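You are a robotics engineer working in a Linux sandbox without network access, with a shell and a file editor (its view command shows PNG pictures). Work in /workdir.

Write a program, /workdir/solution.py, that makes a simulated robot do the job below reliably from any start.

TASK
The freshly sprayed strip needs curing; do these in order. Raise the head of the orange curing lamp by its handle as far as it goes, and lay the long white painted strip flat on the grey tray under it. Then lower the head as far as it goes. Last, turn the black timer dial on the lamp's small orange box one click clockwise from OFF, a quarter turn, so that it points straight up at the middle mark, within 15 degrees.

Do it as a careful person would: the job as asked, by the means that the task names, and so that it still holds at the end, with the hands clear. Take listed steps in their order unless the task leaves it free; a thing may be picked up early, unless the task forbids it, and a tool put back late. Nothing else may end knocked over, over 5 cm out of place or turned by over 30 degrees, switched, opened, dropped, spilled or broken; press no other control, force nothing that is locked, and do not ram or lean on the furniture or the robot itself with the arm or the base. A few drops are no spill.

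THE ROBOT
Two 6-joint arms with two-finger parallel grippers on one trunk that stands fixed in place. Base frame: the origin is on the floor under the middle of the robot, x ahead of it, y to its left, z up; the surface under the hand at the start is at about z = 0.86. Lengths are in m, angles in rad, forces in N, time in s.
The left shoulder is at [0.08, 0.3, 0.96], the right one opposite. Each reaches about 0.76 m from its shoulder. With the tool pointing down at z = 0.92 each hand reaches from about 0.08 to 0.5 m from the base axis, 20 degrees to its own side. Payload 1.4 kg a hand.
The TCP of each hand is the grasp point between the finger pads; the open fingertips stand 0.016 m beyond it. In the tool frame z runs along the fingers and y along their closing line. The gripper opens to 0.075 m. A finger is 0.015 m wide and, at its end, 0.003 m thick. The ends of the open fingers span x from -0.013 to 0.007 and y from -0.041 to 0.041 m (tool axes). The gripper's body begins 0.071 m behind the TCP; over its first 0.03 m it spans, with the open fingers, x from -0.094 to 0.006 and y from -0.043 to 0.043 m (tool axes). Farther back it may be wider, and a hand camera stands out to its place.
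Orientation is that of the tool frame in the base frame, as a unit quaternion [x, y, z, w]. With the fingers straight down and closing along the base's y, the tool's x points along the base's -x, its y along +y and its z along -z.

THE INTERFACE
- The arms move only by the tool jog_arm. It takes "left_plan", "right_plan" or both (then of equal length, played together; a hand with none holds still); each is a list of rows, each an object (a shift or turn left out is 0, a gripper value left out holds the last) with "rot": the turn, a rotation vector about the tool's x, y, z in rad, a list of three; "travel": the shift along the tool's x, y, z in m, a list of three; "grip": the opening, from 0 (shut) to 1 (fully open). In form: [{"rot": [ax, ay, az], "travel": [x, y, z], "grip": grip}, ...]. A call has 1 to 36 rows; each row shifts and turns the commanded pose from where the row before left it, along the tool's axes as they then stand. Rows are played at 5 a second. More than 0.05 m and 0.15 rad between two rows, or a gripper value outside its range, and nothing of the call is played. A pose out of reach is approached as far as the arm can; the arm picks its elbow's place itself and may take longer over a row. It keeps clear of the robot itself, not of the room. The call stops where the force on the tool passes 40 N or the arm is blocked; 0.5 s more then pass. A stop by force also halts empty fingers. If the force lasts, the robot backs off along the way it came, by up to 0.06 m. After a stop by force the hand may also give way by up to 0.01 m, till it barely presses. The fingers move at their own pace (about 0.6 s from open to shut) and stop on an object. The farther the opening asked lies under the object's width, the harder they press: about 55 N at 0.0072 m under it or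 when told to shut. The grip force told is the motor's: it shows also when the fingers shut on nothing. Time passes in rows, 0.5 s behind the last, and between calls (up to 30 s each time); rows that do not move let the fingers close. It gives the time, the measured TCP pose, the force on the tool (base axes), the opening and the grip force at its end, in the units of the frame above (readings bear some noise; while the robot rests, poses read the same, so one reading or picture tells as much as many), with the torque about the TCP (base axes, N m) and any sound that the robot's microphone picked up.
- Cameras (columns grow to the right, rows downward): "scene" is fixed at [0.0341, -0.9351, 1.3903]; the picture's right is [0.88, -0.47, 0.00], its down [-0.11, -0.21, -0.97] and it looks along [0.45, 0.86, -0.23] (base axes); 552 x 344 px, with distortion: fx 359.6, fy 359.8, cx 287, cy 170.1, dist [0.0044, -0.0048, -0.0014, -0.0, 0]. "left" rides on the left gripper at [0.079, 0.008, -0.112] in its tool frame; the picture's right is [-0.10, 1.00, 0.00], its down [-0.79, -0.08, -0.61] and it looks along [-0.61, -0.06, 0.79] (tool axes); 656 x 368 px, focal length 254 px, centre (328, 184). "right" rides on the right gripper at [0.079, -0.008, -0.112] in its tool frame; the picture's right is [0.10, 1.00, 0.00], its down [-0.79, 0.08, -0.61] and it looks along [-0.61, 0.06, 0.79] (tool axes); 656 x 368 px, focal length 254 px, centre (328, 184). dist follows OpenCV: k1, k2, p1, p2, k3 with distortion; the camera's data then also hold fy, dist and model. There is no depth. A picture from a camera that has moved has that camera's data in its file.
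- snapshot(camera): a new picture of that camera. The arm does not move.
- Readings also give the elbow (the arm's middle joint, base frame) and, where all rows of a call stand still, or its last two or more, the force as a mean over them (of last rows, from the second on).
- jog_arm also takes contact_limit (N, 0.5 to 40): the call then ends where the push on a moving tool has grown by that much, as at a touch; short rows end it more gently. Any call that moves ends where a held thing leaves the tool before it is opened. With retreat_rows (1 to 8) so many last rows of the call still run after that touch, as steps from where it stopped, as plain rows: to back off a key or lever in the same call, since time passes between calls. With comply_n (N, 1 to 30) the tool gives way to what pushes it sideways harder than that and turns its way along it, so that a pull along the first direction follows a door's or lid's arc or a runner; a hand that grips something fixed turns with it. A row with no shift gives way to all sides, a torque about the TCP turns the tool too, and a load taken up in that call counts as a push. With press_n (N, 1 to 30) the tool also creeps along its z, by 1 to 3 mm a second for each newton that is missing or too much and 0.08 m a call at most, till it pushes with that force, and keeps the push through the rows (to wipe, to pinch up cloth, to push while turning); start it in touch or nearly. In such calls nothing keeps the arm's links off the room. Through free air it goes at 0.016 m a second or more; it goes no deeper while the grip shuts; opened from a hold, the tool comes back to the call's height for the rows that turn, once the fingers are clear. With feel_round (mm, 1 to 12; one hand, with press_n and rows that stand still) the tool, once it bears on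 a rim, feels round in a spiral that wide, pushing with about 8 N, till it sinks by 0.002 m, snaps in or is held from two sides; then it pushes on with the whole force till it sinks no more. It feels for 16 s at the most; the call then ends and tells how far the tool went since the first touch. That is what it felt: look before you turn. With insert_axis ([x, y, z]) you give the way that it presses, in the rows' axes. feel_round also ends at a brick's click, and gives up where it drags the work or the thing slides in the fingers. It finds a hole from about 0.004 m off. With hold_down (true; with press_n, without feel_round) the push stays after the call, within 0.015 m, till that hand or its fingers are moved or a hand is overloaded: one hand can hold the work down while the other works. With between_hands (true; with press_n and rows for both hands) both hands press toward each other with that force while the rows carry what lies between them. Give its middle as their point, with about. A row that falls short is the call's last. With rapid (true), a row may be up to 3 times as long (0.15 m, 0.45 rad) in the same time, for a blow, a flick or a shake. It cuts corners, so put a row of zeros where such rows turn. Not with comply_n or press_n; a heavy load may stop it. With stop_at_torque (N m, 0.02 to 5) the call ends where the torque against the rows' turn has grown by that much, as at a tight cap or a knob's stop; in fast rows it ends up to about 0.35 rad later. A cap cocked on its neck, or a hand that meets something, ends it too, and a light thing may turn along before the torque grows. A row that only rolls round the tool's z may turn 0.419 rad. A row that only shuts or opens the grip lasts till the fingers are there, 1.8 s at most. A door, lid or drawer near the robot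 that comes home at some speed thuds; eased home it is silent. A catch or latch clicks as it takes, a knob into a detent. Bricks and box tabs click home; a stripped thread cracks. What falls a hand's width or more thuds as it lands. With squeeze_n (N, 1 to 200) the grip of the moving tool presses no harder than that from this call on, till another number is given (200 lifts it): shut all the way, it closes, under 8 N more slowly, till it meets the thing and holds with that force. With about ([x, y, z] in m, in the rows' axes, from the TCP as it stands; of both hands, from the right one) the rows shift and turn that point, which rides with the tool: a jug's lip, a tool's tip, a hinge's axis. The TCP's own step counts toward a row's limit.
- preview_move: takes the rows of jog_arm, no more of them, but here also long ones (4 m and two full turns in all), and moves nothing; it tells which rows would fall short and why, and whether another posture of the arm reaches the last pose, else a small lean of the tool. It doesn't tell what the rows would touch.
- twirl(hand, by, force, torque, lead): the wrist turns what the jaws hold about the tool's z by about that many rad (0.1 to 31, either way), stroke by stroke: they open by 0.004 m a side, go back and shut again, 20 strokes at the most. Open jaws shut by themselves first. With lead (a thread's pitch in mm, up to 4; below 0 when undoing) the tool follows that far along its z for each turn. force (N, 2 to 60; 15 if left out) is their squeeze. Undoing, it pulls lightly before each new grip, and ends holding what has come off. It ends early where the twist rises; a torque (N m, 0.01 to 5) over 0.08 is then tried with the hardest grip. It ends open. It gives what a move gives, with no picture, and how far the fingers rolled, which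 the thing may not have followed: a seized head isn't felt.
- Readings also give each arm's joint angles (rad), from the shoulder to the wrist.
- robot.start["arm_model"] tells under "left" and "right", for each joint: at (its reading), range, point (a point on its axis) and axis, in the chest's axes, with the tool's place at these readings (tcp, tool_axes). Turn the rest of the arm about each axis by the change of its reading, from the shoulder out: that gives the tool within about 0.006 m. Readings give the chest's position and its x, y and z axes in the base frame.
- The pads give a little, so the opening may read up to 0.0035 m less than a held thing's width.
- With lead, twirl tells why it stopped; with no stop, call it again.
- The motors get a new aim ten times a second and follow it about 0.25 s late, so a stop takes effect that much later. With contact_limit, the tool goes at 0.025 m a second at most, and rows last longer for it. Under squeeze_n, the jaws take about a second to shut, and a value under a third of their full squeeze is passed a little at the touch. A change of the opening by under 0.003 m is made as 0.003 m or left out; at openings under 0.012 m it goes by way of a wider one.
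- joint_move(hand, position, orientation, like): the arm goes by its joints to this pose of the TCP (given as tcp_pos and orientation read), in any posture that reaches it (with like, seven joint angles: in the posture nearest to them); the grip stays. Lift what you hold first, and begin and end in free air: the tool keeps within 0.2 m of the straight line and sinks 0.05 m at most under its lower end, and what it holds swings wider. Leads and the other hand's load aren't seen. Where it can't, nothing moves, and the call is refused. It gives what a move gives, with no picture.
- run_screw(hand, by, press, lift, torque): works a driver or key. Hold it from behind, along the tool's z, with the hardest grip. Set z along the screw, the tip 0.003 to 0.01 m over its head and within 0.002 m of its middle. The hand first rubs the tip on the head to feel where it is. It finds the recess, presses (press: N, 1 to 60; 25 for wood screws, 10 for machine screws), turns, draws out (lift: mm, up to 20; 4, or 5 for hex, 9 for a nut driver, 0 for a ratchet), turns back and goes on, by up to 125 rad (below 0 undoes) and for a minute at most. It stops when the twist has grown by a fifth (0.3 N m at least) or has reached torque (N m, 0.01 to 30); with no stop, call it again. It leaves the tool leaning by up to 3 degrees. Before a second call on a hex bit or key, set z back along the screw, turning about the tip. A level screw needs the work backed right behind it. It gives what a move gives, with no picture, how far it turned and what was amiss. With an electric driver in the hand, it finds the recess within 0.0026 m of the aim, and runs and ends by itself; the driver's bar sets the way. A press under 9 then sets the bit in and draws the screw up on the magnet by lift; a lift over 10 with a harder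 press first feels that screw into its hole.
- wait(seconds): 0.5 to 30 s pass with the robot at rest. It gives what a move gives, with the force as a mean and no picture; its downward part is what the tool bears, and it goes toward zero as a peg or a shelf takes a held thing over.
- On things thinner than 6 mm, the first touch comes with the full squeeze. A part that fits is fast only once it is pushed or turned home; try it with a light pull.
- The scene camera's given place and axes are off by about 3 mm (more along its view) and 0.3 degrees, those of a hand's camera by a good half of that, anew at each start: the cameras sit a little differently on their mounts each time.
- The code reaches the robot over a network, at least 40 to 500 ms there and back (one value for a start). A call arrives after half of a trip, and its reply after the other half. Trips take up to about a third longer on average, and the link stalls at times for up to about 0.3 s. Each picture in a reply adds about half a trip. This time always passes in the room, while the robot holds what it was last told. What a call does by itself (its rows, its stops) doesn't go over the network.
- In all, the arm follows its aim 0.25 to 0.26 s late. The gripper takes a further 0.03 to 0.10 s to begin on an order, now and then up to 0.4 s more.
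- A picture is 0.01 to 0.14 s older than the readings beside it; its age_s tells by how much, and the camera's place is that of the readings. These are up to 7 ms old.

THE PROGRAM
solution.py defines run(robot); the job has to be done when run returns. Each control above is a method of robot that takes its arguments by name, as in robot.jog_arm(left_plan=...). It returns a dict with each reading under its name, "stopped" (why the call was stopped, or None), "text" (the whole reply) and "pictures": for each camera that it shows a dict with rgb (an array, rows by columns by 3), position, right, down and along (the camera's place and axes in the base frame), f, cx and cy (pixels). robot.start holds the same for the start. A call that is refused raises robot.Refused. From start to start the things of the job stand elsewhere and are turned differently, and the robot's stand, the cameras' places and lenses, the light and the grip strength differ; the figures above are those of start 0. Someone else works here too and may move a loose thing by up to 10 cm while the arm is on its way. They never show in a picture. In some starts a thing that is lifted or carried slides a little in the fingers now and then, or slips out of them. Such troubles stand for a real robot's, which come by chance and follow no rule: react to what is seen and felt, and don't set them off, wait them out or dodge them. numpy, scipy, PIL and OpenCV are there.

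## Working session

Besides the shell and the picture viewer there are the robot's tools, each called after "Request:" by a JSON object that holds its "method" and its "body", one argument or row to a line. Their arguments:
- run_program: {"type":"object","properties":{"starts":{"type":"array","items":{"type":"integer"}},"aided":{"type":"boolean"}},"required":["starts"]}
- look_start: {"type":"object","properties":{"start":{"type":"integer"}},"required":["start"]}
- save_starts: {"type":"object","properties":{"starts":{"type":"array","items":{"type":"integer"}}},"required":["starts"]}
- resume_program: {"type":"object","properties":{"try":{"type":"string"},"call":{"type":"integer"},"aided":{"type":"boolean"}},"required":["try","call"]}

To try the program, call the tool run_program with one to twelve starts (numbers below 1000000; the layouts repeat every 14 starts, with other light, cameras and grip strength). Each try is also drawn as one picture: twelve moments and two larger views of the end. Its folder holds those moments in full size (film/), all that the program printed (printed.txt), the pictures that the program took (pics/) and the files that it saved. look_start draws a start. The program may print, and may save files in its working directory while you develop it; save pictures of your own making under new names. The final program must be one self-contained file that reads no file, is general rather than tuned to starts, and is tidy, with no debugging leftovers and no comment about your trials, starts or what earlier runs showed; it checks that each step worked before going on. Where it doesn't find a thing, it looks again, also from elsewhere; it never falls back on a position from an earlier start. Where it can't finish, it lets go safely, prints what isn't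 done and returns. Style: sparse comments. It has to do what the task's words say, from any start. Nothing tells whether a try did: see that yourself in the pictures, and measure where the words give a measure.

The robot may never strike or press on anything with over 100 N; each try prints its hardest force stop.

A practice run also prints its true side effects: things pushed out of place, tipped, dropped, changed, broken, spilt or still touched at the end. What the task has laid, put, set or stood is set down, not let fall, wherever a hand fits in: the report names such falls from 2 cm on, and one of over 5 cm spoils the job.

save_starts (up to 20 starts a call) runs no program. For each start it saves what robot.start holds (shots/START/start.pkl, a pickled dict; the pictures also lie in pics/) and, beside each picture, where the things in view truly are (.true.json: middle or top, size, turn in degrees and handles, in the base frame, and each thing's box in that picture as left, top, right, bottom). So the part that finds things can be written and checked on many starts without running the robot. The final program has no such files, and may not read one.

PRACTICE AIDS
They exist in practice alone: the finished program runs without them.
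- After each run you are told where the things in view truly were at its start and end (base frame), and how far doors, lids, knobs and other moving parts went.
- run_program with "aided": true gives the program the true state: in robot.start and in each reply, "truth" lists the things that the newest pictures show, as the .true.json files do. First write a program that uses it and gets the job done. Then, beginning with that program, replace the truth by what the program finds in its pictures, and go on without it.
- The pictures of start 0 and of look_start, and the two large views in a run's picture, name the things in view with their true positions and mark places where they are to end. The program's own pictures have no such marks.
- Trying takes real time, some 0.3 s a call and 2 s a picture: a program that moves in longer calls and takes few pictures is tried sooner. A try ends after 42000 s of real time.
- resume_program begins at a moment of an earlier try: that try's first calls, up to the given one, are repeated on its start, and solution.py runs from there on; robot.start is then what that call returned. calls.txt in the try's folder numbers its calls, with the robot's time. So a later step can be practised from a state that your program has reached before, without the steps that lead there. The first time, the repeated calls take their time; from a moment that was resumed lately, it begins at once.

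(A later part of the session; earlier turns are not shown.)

View /workdir/runs/030_start1007/film.png

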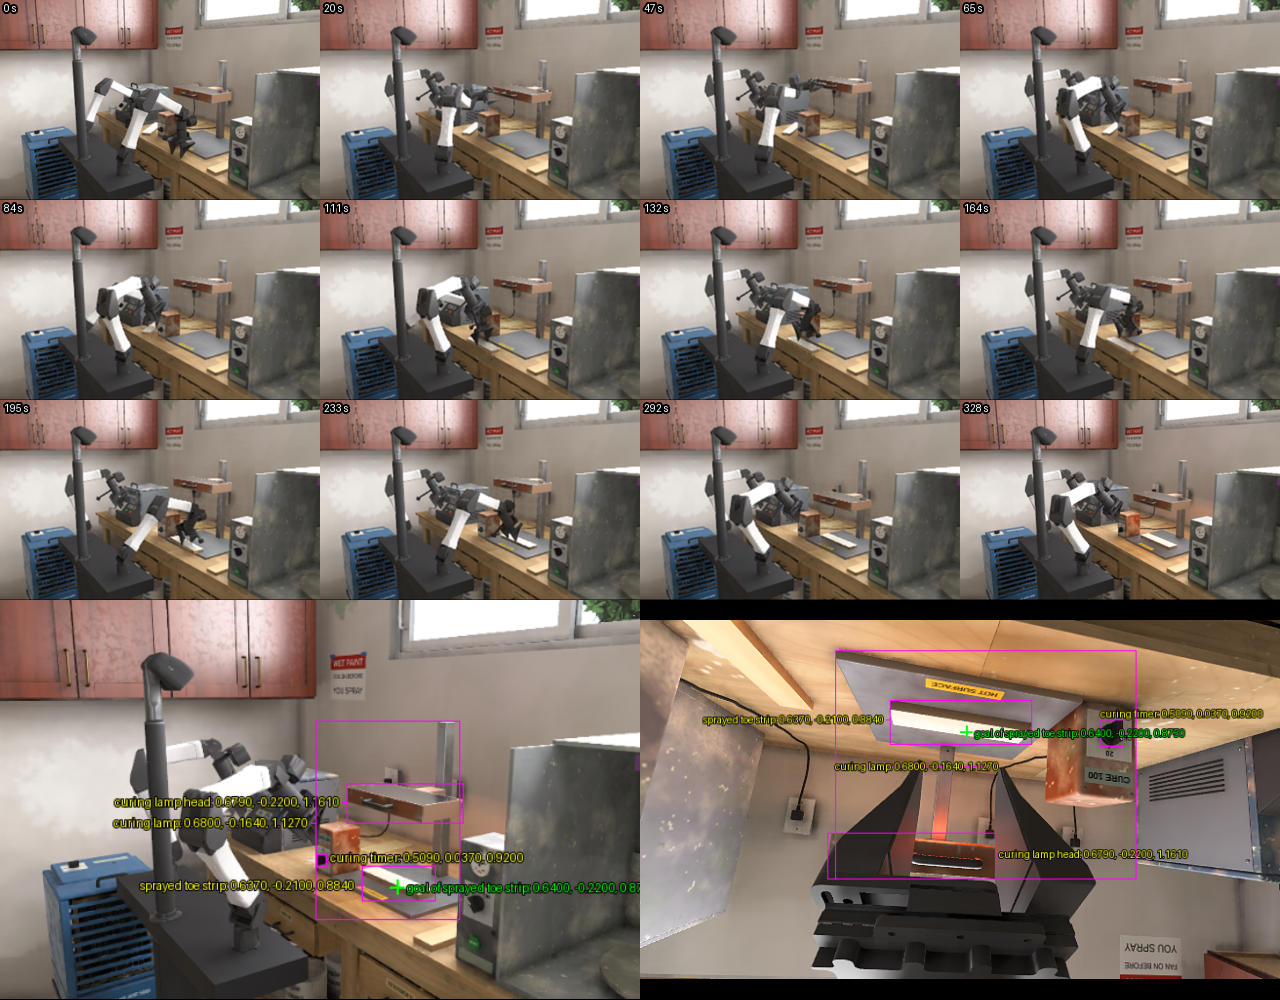

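```bash
cd /workdir; ls runs/027_start* -d | head -3; d=$(ls -d runs/027_start* | head -1); ls $d; wc $d/printed.txt; head -c 1500 $d/printed.txt; echo; cat dev/summ.py | head -60
```

```text
runs/027_start50
runs/027_start51
runs/027_start58
calls.txt
dev.txt
film
film.png
log.pkl
pics
printed.txt
solution.py
0 0 0 runs/027_start50/printed.txt

import sys,glob,re
for f in sorted(glob.glob(f'/workdir/runs/{sys.argv[1]}_start*/dev.txt')):
    if len(sys.argv)>2 and f.split('/')[3].split('start')[1] not in sys.argv[2:]: continue
    out=[];last=None
    for l in open(f):
        l=re.sub(r'\s+',' ',l).strip()
        if l.startswith('>>'):
            n=l[3:]
            if n in('heave',): out.append('h')
            elif n in('push_strip','shove_strip','free_strip','read_dial','move_head'): out.append(n.split('_')[0].upper())
            elif n=='find_strip': last='f'
        elif l.startswith('hold'):
            m=re.match(r'hold \[ ?(\S+).*tilt (\d+)',l);out.append('carry(%.0f,%s)'%(float(m[1]),m[2]))
        elif 'TAKE FAILED' in l: out.append('TAKEFAIL')
        elif l.startswith('dial'): out.append('%.0f'%float(l.split()[1]))
        elif l.startswith('Stopped'): out.append(l)
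        elif l.startswith('pic'):
            w=l.split()
            if w[3]=='FAIL' and w[4]!='None' and int(w[1])>5: out.append('!%s:%s %s %s'%(w[1],w[2],w[4],w[6]))
            elif w[2]=='strip' and w[3]=='OK' and last=='f':
                v=[float(x) for x in re.findall(r'-?\d+\.\d*',l[l.index('['):])];out.append('[%s: %.0f %.0f %.0f %.0f°]'%(w[1],*v[:4]));last=None
        elif re.match(r'[lr] t',l):
            m=re.search(r'w\d+\.\d (.+)',l)
            if m and len(m[1])>3: out.append('*' if out[-1]=='h' else '<'+m[1][:70]+'>')
    print(f.split('/')[3][4:],' '.join(out))
```

```bash
cd /workdir/dev; for r in 026 027 028; do python3 summ.py $r | sed -E 's/\[[^]]*\]//g; s/carry\([^)]*\)/C/g; s/![0-9]+:[a-z]+ [^ ]+ [^ ]+//g; s/ +/ /g' | cut -c1-260; done
```

```text
start38 MOVE h * h C C PUSH MOVE h h READ 0 READ 90
start39 MOVE h h C C PUSH MOVE h h READ -2 READ 88
start40 MOVE h * h * C C PUSH MOVE h h READ -2 READ 87
start41 MOVE h h h * C C PUSH MOVE h h READ -2 READ 88
start42 MOVE h h C C PUSH MOVE h h READ -2 READ 92
start43 MOVE h h h h * C C PUSH MOVE h h READ 2 READ 88
start44 MOVE h * h C <stopped in row 6 (left hand): the held thing left the tool; the comman> C <stopped in row 5 (left hand): the held thing left the tool; the comman> C C PUSH MOVE h h READ -2 READ 88
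start45 MOVE h h C C PUSH MOVE h h READ 2 READ 88
start46 MOVE h * h * h * C C PUSH MOVE h h READ 2 READ 90
start47 MOVE h * h C C PUSH MOVE h h READ 2 READ 90
start48 MOVE h * h * C TAKEFAIL C C PUSH MOVE h h READ 0 READ 88
start49 MOVE h * h * h * h * h * h * h * h * h * h * C <stopped in row 7 (left hand): the held thing left the tool; the comman> C C PUSH MOVE h h READ 0 READ 88
start50 MOVE h * h * C TAKEFAIL C C PUSH MOVE h h READ 2 READ 88
start51 MOVE h h h h * C TAKEFAIL C C PUSH MOVE h h READ -2 READ 90
start58 MOVE h * h * h * h * h * h * h * h * h * h * h * C C PUSH MOVE h h READ 2 READ 88
start61 MOVE h * h * h * h * h * h * h * h * C <stopped in row 13 (left hand): the held thing left the tool; the comma> C C PUSH MOVE h h READ 0 READ 88
start63 MOVE h * h * C C PUSH MOVE h h READ 0 READ 90
start67 MOVE h h h * C C TAKEFAIL C PUSH MOVE h h READ -2 READ 88
start68 MOVE h h * h * C C PUSH MOVE h h READ -2 READ 88
start72 MOVE h * h * h * h * h * h * h * h * h * C C PUSH MOVE h h READ 2 READ 88
start75 MOVE h * h * C C PUSH MOVE h h READ -2 READ 90
start77 MOVE h * h * C C <stopped in row 7 (right hand): the held thing left the tool; the comma> C <stopped in row 5 (right hand): the held thing left the tool; the comma> C PUSH MOVE h h READ -2 READ 92
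start81 MOVE h * h * h * h * h * h * h * h * h * C C PUSH MOVE h h READ -2 READ 92
start82 MOVE h * h * C C PUSH MOVE h h READ -2 READ 88Traceback (most recent call last):
  File "/workdir/dev/summ.py", line 24, in <module>
    if m and len(m[1])>3: out.append('*' if out[-1]=='h' else '<'+m[1][:70]+'>')
                                            ~~~^^^^
IndexError: list index out of range
```

```bash
cd /workdir; sed -n 1028,1220p solution.py; for d in runs/030_start*; do echo -n "${d##*start}: "; ls $d/pics/*.png | sed -E 's/.*\/([0-9]+)_(.).*/\1\2/' | grep -v '^000' | tr '\n' ' '; echo; done
```

```text
    def see_strip(self, arm):
        self.belief.loosen("strip", (.012, .012, 0, .08, 0, 0))
        for _ in range(2):
            picture = arm.look()
            picture.fit("lamp")
            if picture.fit("strip", 20, .85):
                if arm is self.left:
                    picture.fit("mixer")
                return True
            arm.play([{}])
        return False

    def nearer_first(self):
        past_timer = self.belief.knows("strip") and self.belief["strip"][1] < TIMER[0, 1]
        return (self.right, self.left) if past_timer else (self.left, self.right)

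    def on_tray(self):
        return self.belief.knows("strip") and self.belief["strip"][2] > TRAY[1, 2]

    def glance(self, arm, yaw, tilt):
        """Look for the strip anew. Over the tray the hand tips up, or its fingers hide the ends."""
        arm.park(-arm.sign * yaw, tilt + 12 * (self.on_tray() and arm is self.right))
        picture = arm.look()
        if not picture.fit("lamp") and yaw == 0:
            self.find_lamp()
        if arm is self.left:
            picture.fit("mixer")
        return picture if picture.find_strip() else None

    def find_strip(self):
        for yaw, tilt in ((0, 30), (30, 35), (-25, 30), (15, 15), (50, 35)):
            for arm in self.nearer_first():
                picture = self.glance(arm, yaw, tilt)
                if picture and (picture.shows_both_ends() or self.glance(arm, yaw + 8, tilt + 3)):
                    return
        raise Unfinished("the strip was not found")

    def follow_strip(self, arm, strip):
        """The strip's pose from a new look, the same way round as `strip`; None if it has moved."""
        if self.see_strip(arm):
            seen = self.belief.pose("strip")
            seen = seen @ frame(rotvec=np.pi * UP * (dot(seen[:3, 0], strip[:3, 0]) < 0))
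            if apart(seen, strip) < .02:
                return seen
        return None

    def take_strip(self, arm, strip, hold):
        """Close the hand on the strip, looking again on the way down. Returns where it lies."""
        arm.grip(OPENING)
        arm.travel(approach(strip, hold)[0])
        for _ in range(4):
            before, strip = strip, self.follow_strip(arm, strip)
            if strip is None or grip_risk(arm, strip, hold, 2).max() > 1.2:
                return None
            hover = approach(strip, hold)[1]
            if apart(strip, before) < .002 and norm(arm.miss(hover)[0] * [1, 1, .4]) < .0025:
                break
            if not arm.settle(hover):
                break
        if (norm(arm.miss(hover)[0][:2]) < .004
                and all(arm.nudge(strip @ raised(hold, height)) for height in (.018, .009, .001))
                and arm.settle(strip @ hold, .0025, .004)):
            arm.grip(0)
            return self.follow_strip(arm, strip) if arm.holds_strip() else None
        arm.margin += .003
        arm.move(arm.pose())
        return None

    def carry_strip(self, arm, strip, hold, goal):
        strip = self.take_strip(arm, strip, hold)
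        if strip is not None:
            route = self.plan_route(arm, hold, strip, goal) @ hold
            arm.hold, arm.load = hold, STRIP_WEIGHT
            for poses in np.split(route, [1, 7, 13, 19]):
                if not (arm.move(poses, step=.02) and norm(arm.miss(poses[-1])[0][:2]) < .02
                        and arm.bear(poses[-1]) and arm.holds_strip()):
                    break
            else:
                arm.settle(route[-1], .003, .007)
            self.set_down(arm)
        arm.grip(OPENING)
        arm.steer([arm.aim @ inv(hold) @ raised(hold, HOVER + .005)], step=.012)
        arm.park()

    def set_down(self, arm):
        hold, arm.hold, arm.load = arm.hold, None, 0
        strip = arm.pose() @ inv(hold)
        spot = np.r_[strip[:2, 3], np.arctan2(strip[1, 0], strip[0, 0])]
        rest = lying(spot, TRAY[1, 2] * (tray_gap(strip) <= 0))
        self.belief.reset("strip", (*place_of(rest), spot[2], 0, 0), [.005] * 6)
        if arm.holds_strip():
            arm.move(raised(rest @ hold, -.003), step=.006)

    def skew(self):
        """How far the strip is turned from lying along the lamp head."""
        return np.pi / 2 - self.belief["strip"][3] % np.pi

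    def push_strip(self):
        """The right hand cannot carry the strip far onto the tray, so two fingertips slide it on.
        They are set off toward the end that trails, which squares it up."""
        arm = self.right

        def fingertips(x, y, gap):
            place = (x - tip_depth(90 - PUSH_TILT), y, TRAY[1, 2] + gap + tip_depth(PUSH_TILT))
            return tool(place, 0, PUSH_TILT)

        def behind():
            (x, y), skew = self.belief["strip"][:2], self.skew()
            return fingertips(x - STRIP[1, 1] - .09 * abs(skew) - .015,
                              y + STRIP[1, 1] * skew - np.clip(.15 * skew, -.028, .028), .003)

        arm.grip(OPENING)
        arm.travel(raised(behind(), .06))
        if self.see_strip(arm):
            arm.sweep(behind(), fingertips(-STRIP[1, 1], behind()[1, 3], .001))
        arm.park()
        return True

    def shove_strip(self, arm, spot, way, length):
        """Slide the strip with the shut fingertips from a spot on its side; spot and way are in its
        own frame. False if the hand has no room for that."""
        tips = np.add(spot, .004 * UP) + np.outer([-.017, -.012, length - .006], way)
        strips = self.belief.pose("strip") @ frame(np.outer([0, 0, length + .006], way))[:, None]
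        near = underfoot(strips)

        def stages(v):
            return tool(apply(self.belief.pose("strip"), tips)[:, None], *v.T) @ frame((0, 0, -.012))

        def cost(v):
            poses = stages(v)
            return (arm.risk(poses, 0, near[1:], strips).sum(0) + (v[:, 1] / 90) ** 2
                    + arm.risk(raised(poses[0], .06), 0) + peril(arm.slack(poses).min(0), .012))

        options = np.array([explore(cost, (0, 40, roll), (20, 10, 25)) for roll in (-80, 0, 80)])
        best = options[[cost(options).argmin()]]
        if arm.risk(stages(best), 0, near, strips).max() > .7:
            return False
        arm.grip(0)
        arm.travel(raised(stages(best)[0, 0], .06))
        if self.see_strip(arm):
            arm.sweep(*stages(best)[::2, 0])
        arm.park()
        arm.grip(OPENING)
        return True

    def centre_strip(self, aside):
        way = np.array([-np.sign(aside * self.belief.pose("strip")[1, 0]), 0, 0])
        return self.shove_strip(self.right, -way * STRIP[1], way, min(abs(aside), .07))

    def free_strip(self):
        """Slide it off the timer or the mixer, toward the middle of the gap between them."""
        strip = self.belief.pose("strip")
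        off = strip[1, 3] - (TIMER[1, 1] + self.belief["mixer"][1]) / 2
        way, ahead = np.array([0, -np.sign(off * strip[1, 1]), 0]), np.sign(strip[0, 0])
        return any(self.shove_strip(self.left, (-back * ahead, 0, 0) - way * STRIP[1], way, .035)
                   for back in (.03, .07, .115))

    def strip_within(self, area):
        """Whether the strip lies flat on the tray, inside this half length and half width."""
        rim = apply(self.belief.pose("strip"), corners(STRIP)[::2])
        return (np.abs(rim[:, :2]) < area).all() and np.abs(rim[:, 2] - TRAY[1, 2]).max() < .004

    def advance_strip(self):
        """One move that brings the strip nearer to its place. False if none is needed or possible."""
        (x, y), skew = self.belief["strip"][:2], self.skew()
        level = self.strip_within(np.inf) and abs(skew) < .6
        short, aside = level and x < -.015, y + .5 * min(x, 0) * skew
        if short and abs(aside) < .016 and abs(skew) < .1 - 3.5 * x:
            return self.push_strip()
        if self.strip_within(CURED_AREA - .003):
            return False
        if level and abs(aside) > .016 and x > -.085 and self.centre_strip(aside):
            return True
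        for arm in (self.right, self.left) if y < TIMER[1, 1] else (self.left,):
            plan = self.plan_carry(arm)
            if plan:
                self.carry_strip(arm, *plan)
                return True
        if y > TIMER[1, 1]:
            return self.free_strip()
        return level and abs(aside) > .016 and self.centre_strip(aside) or short and self.push_strip()

    def lay_strip(self):
        self.find_strip()
        for _ in range(14):
            if not self.advance_strip():
                break
            self.find_strip()
        self.left.margin = self.right.margin = 0
        if not self.strip_within(CURED_AREA + .045):
            raise Unfinished("the strip does not lie on the tray under the head")

    def lower_head(self):
1000: 005r 009r 012r 028r 034l 038l 041l 045l 052l 074r 078r 082r 088r 105r 109r 126r 130r 132r 146r 150r 153l 157l 168l 
1001: 005r 009r 012r 040r 046l 050l 056l 061l 068l 088r 092r 095r 101r 119r 123r 141r 145r 147r 160r 163r 167l 170l 180l 
1002: 005r 009r 012r 030r 035l 039l 041l 047l 068r 072r 078r 082r 085r 091r 108r 111r 130r 133r 136r 148r 152r 155l 159l 169l 
1003: 005r 009r 012r 015r 036r 041l 044l 048l 051l 057l 077r 081r 084r 090r 106r 109r 123r 127r 129r 142r 146r 149l 152l 163l 
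1004: 005r 009r 012r 027r 032l 036l 040l 046l 068r 072r 075r 081r 098r 101r 119r 122r 125r 138r 142r 145l 149l 160l 
1005: 005r 009r 012r 026r 032l 036l 038l 044l 071r 075r 078r 085r 089r 092r 099r 118r 121r 138r 141r 144r 146r 159r 163r 165r 168l 172l 182l 
1006: 005r 009r 012r 027r 031r 035l 039l 044l 048l 054l 074r 078r 082r 088r 105r 108r 127r 131r 133r 146r 150r 152r 155l 159l 172l 
1007: 005r 009r 012r 029r 035l 039l 043l 049l 072r 076r 080r 086r 095r 099r 102r 108r 123r 127r 144r 147r 150r 165r 168r 172l 175l 186l 
1008: 005r 009r 012r 030r 034l 038l 043l 049l 070r 074r 078r 084r 102r 105r 122r 125r 128r 141r 145r 148l 152l 165l 
1009: 005r 009r 012r 042r 047l 051l 056l 062l 083r 087r 090r 096r 113r 116r 130r 134r 136r 138r 154r 157r 161l 164l 175l 
1010: 005r 009r 012r 031r 036l 040l 046l 048l 056l 060l 063l 070l 090r 094r 097r 103r 121r 124r 141r 145r 147r 159r 163r 166l 170l 181l 
1011: 005r 009r 012r 032r 037l 041l 045l 051l 072r 076r 080r 086r 102r 105r 122r 125r 128r 140r 144r 147l 151l 162l 
```

```bash
cd /workdir; python3 - <<'E'
from PIL import Image, ImageDraw
rows={'1007':['080_right','086_right','095_right','108_right'],'1002':['068_right','072_right','078_right','091_right'],'1005':['071_right','078_right','085_right','099_right'],'1010':['036_left','048_left','056_left','070_left']}
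W,H=410,230
im=Image.new('RGB',(W*4,H*4))
for i,(s,ps) in enumerate(rows.items()):
    for j,p in enumerate(ps):
        t=Image.open(f'runs/030_start{s}/pics/{p}.png').convert('RGB').resize((W,H)).rotate(180)
        ImageDraw.Draw(t).text((4,4),f'{s} {p}',fill=(255,255,0))
        im.paste(t,(j*W,i*H))
im.save('dev/retakes_030.png')
E
sed -n 55,85p runs/030_start1007/calls.txt | tr '\n' ';'
```

```text
55 124.6 s jog_arm;56 128.9 s jog_arm;57 129.5 s snapshot;58 131.8 s jog_arm;59 133.1 s jog_arm;60 133.6 s snapshot;61 135.8 s jog_arm;62 137.3 s jog_arm;63 138.7 s jog_arm;64 140.6 s jog_arm;65 141.0 s snapshot;66 144.5 s jog_arm;67 146.5 s jog_arm;68 148.2 s jog_arm;69 149.4 s joint_move;70 153.6 s jog_arm;71 155.4 s jog_arm;72 156.0 s snapshot;73 160.1 s jog_arm;74 164.4 s jog_arm;75 165.0 s snapshot;76 167.4 s jog_arm;77 168.8 s jog_arm;78 169.3 s snapshot;79 171.4 s jog_arm;80 172.8 s jog_arm;81 174.2 s jog_arm;82 175.9 s jog_arm;83 176.4 s snapshot;84 179.8 s jog_arm;85 181.2 s jog_arm;
```

View /workdir/dev/retakes_030.png

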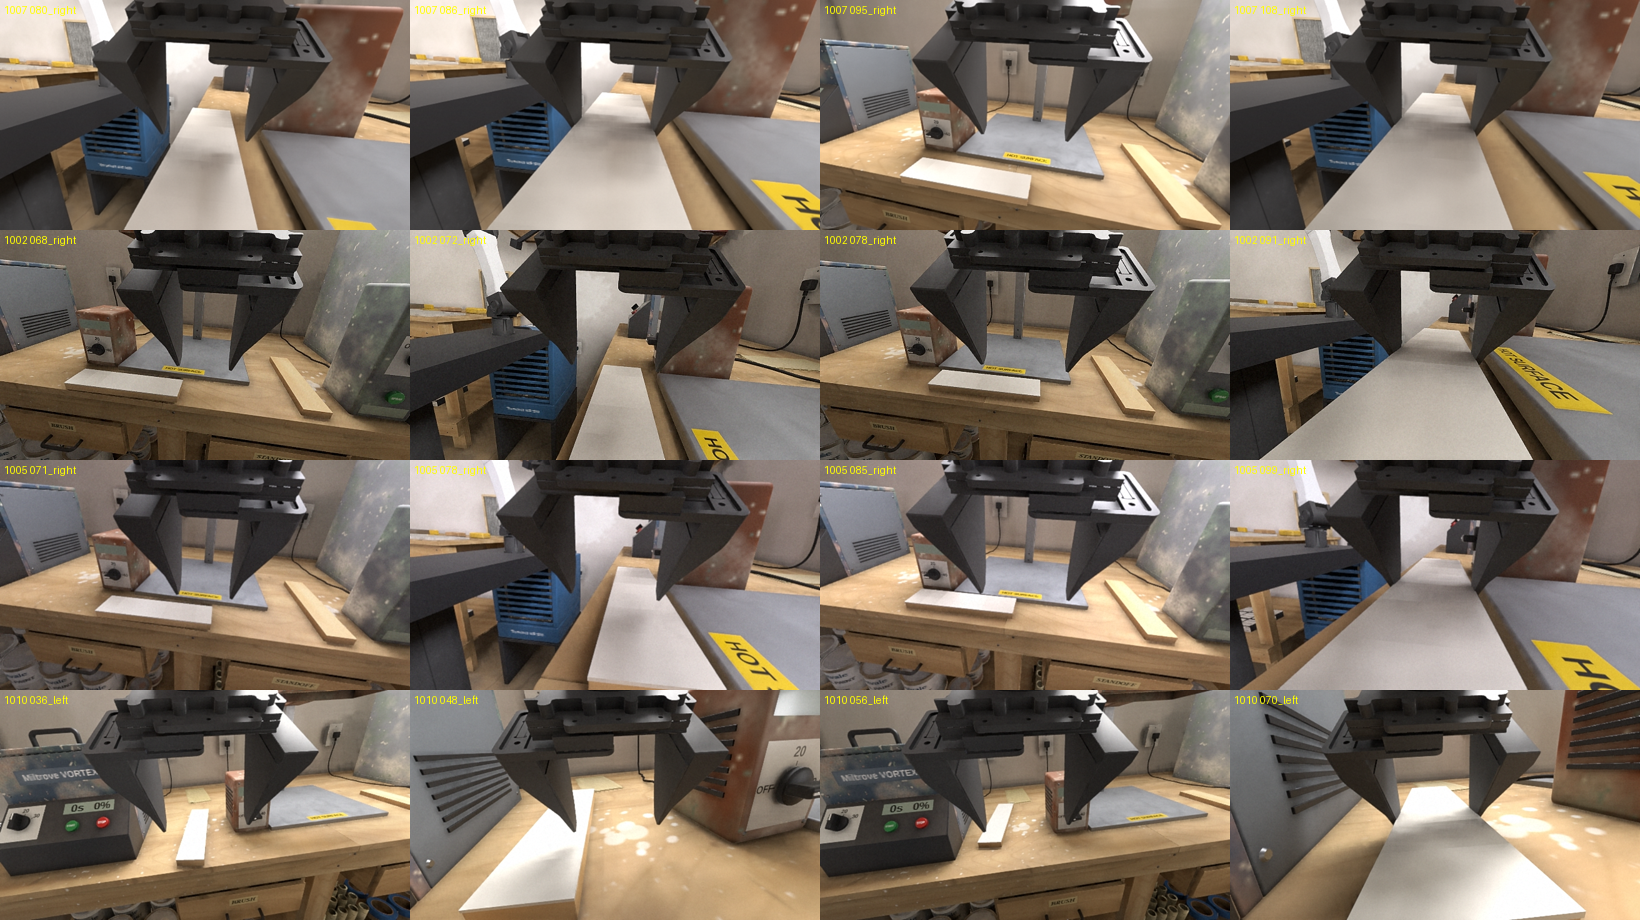

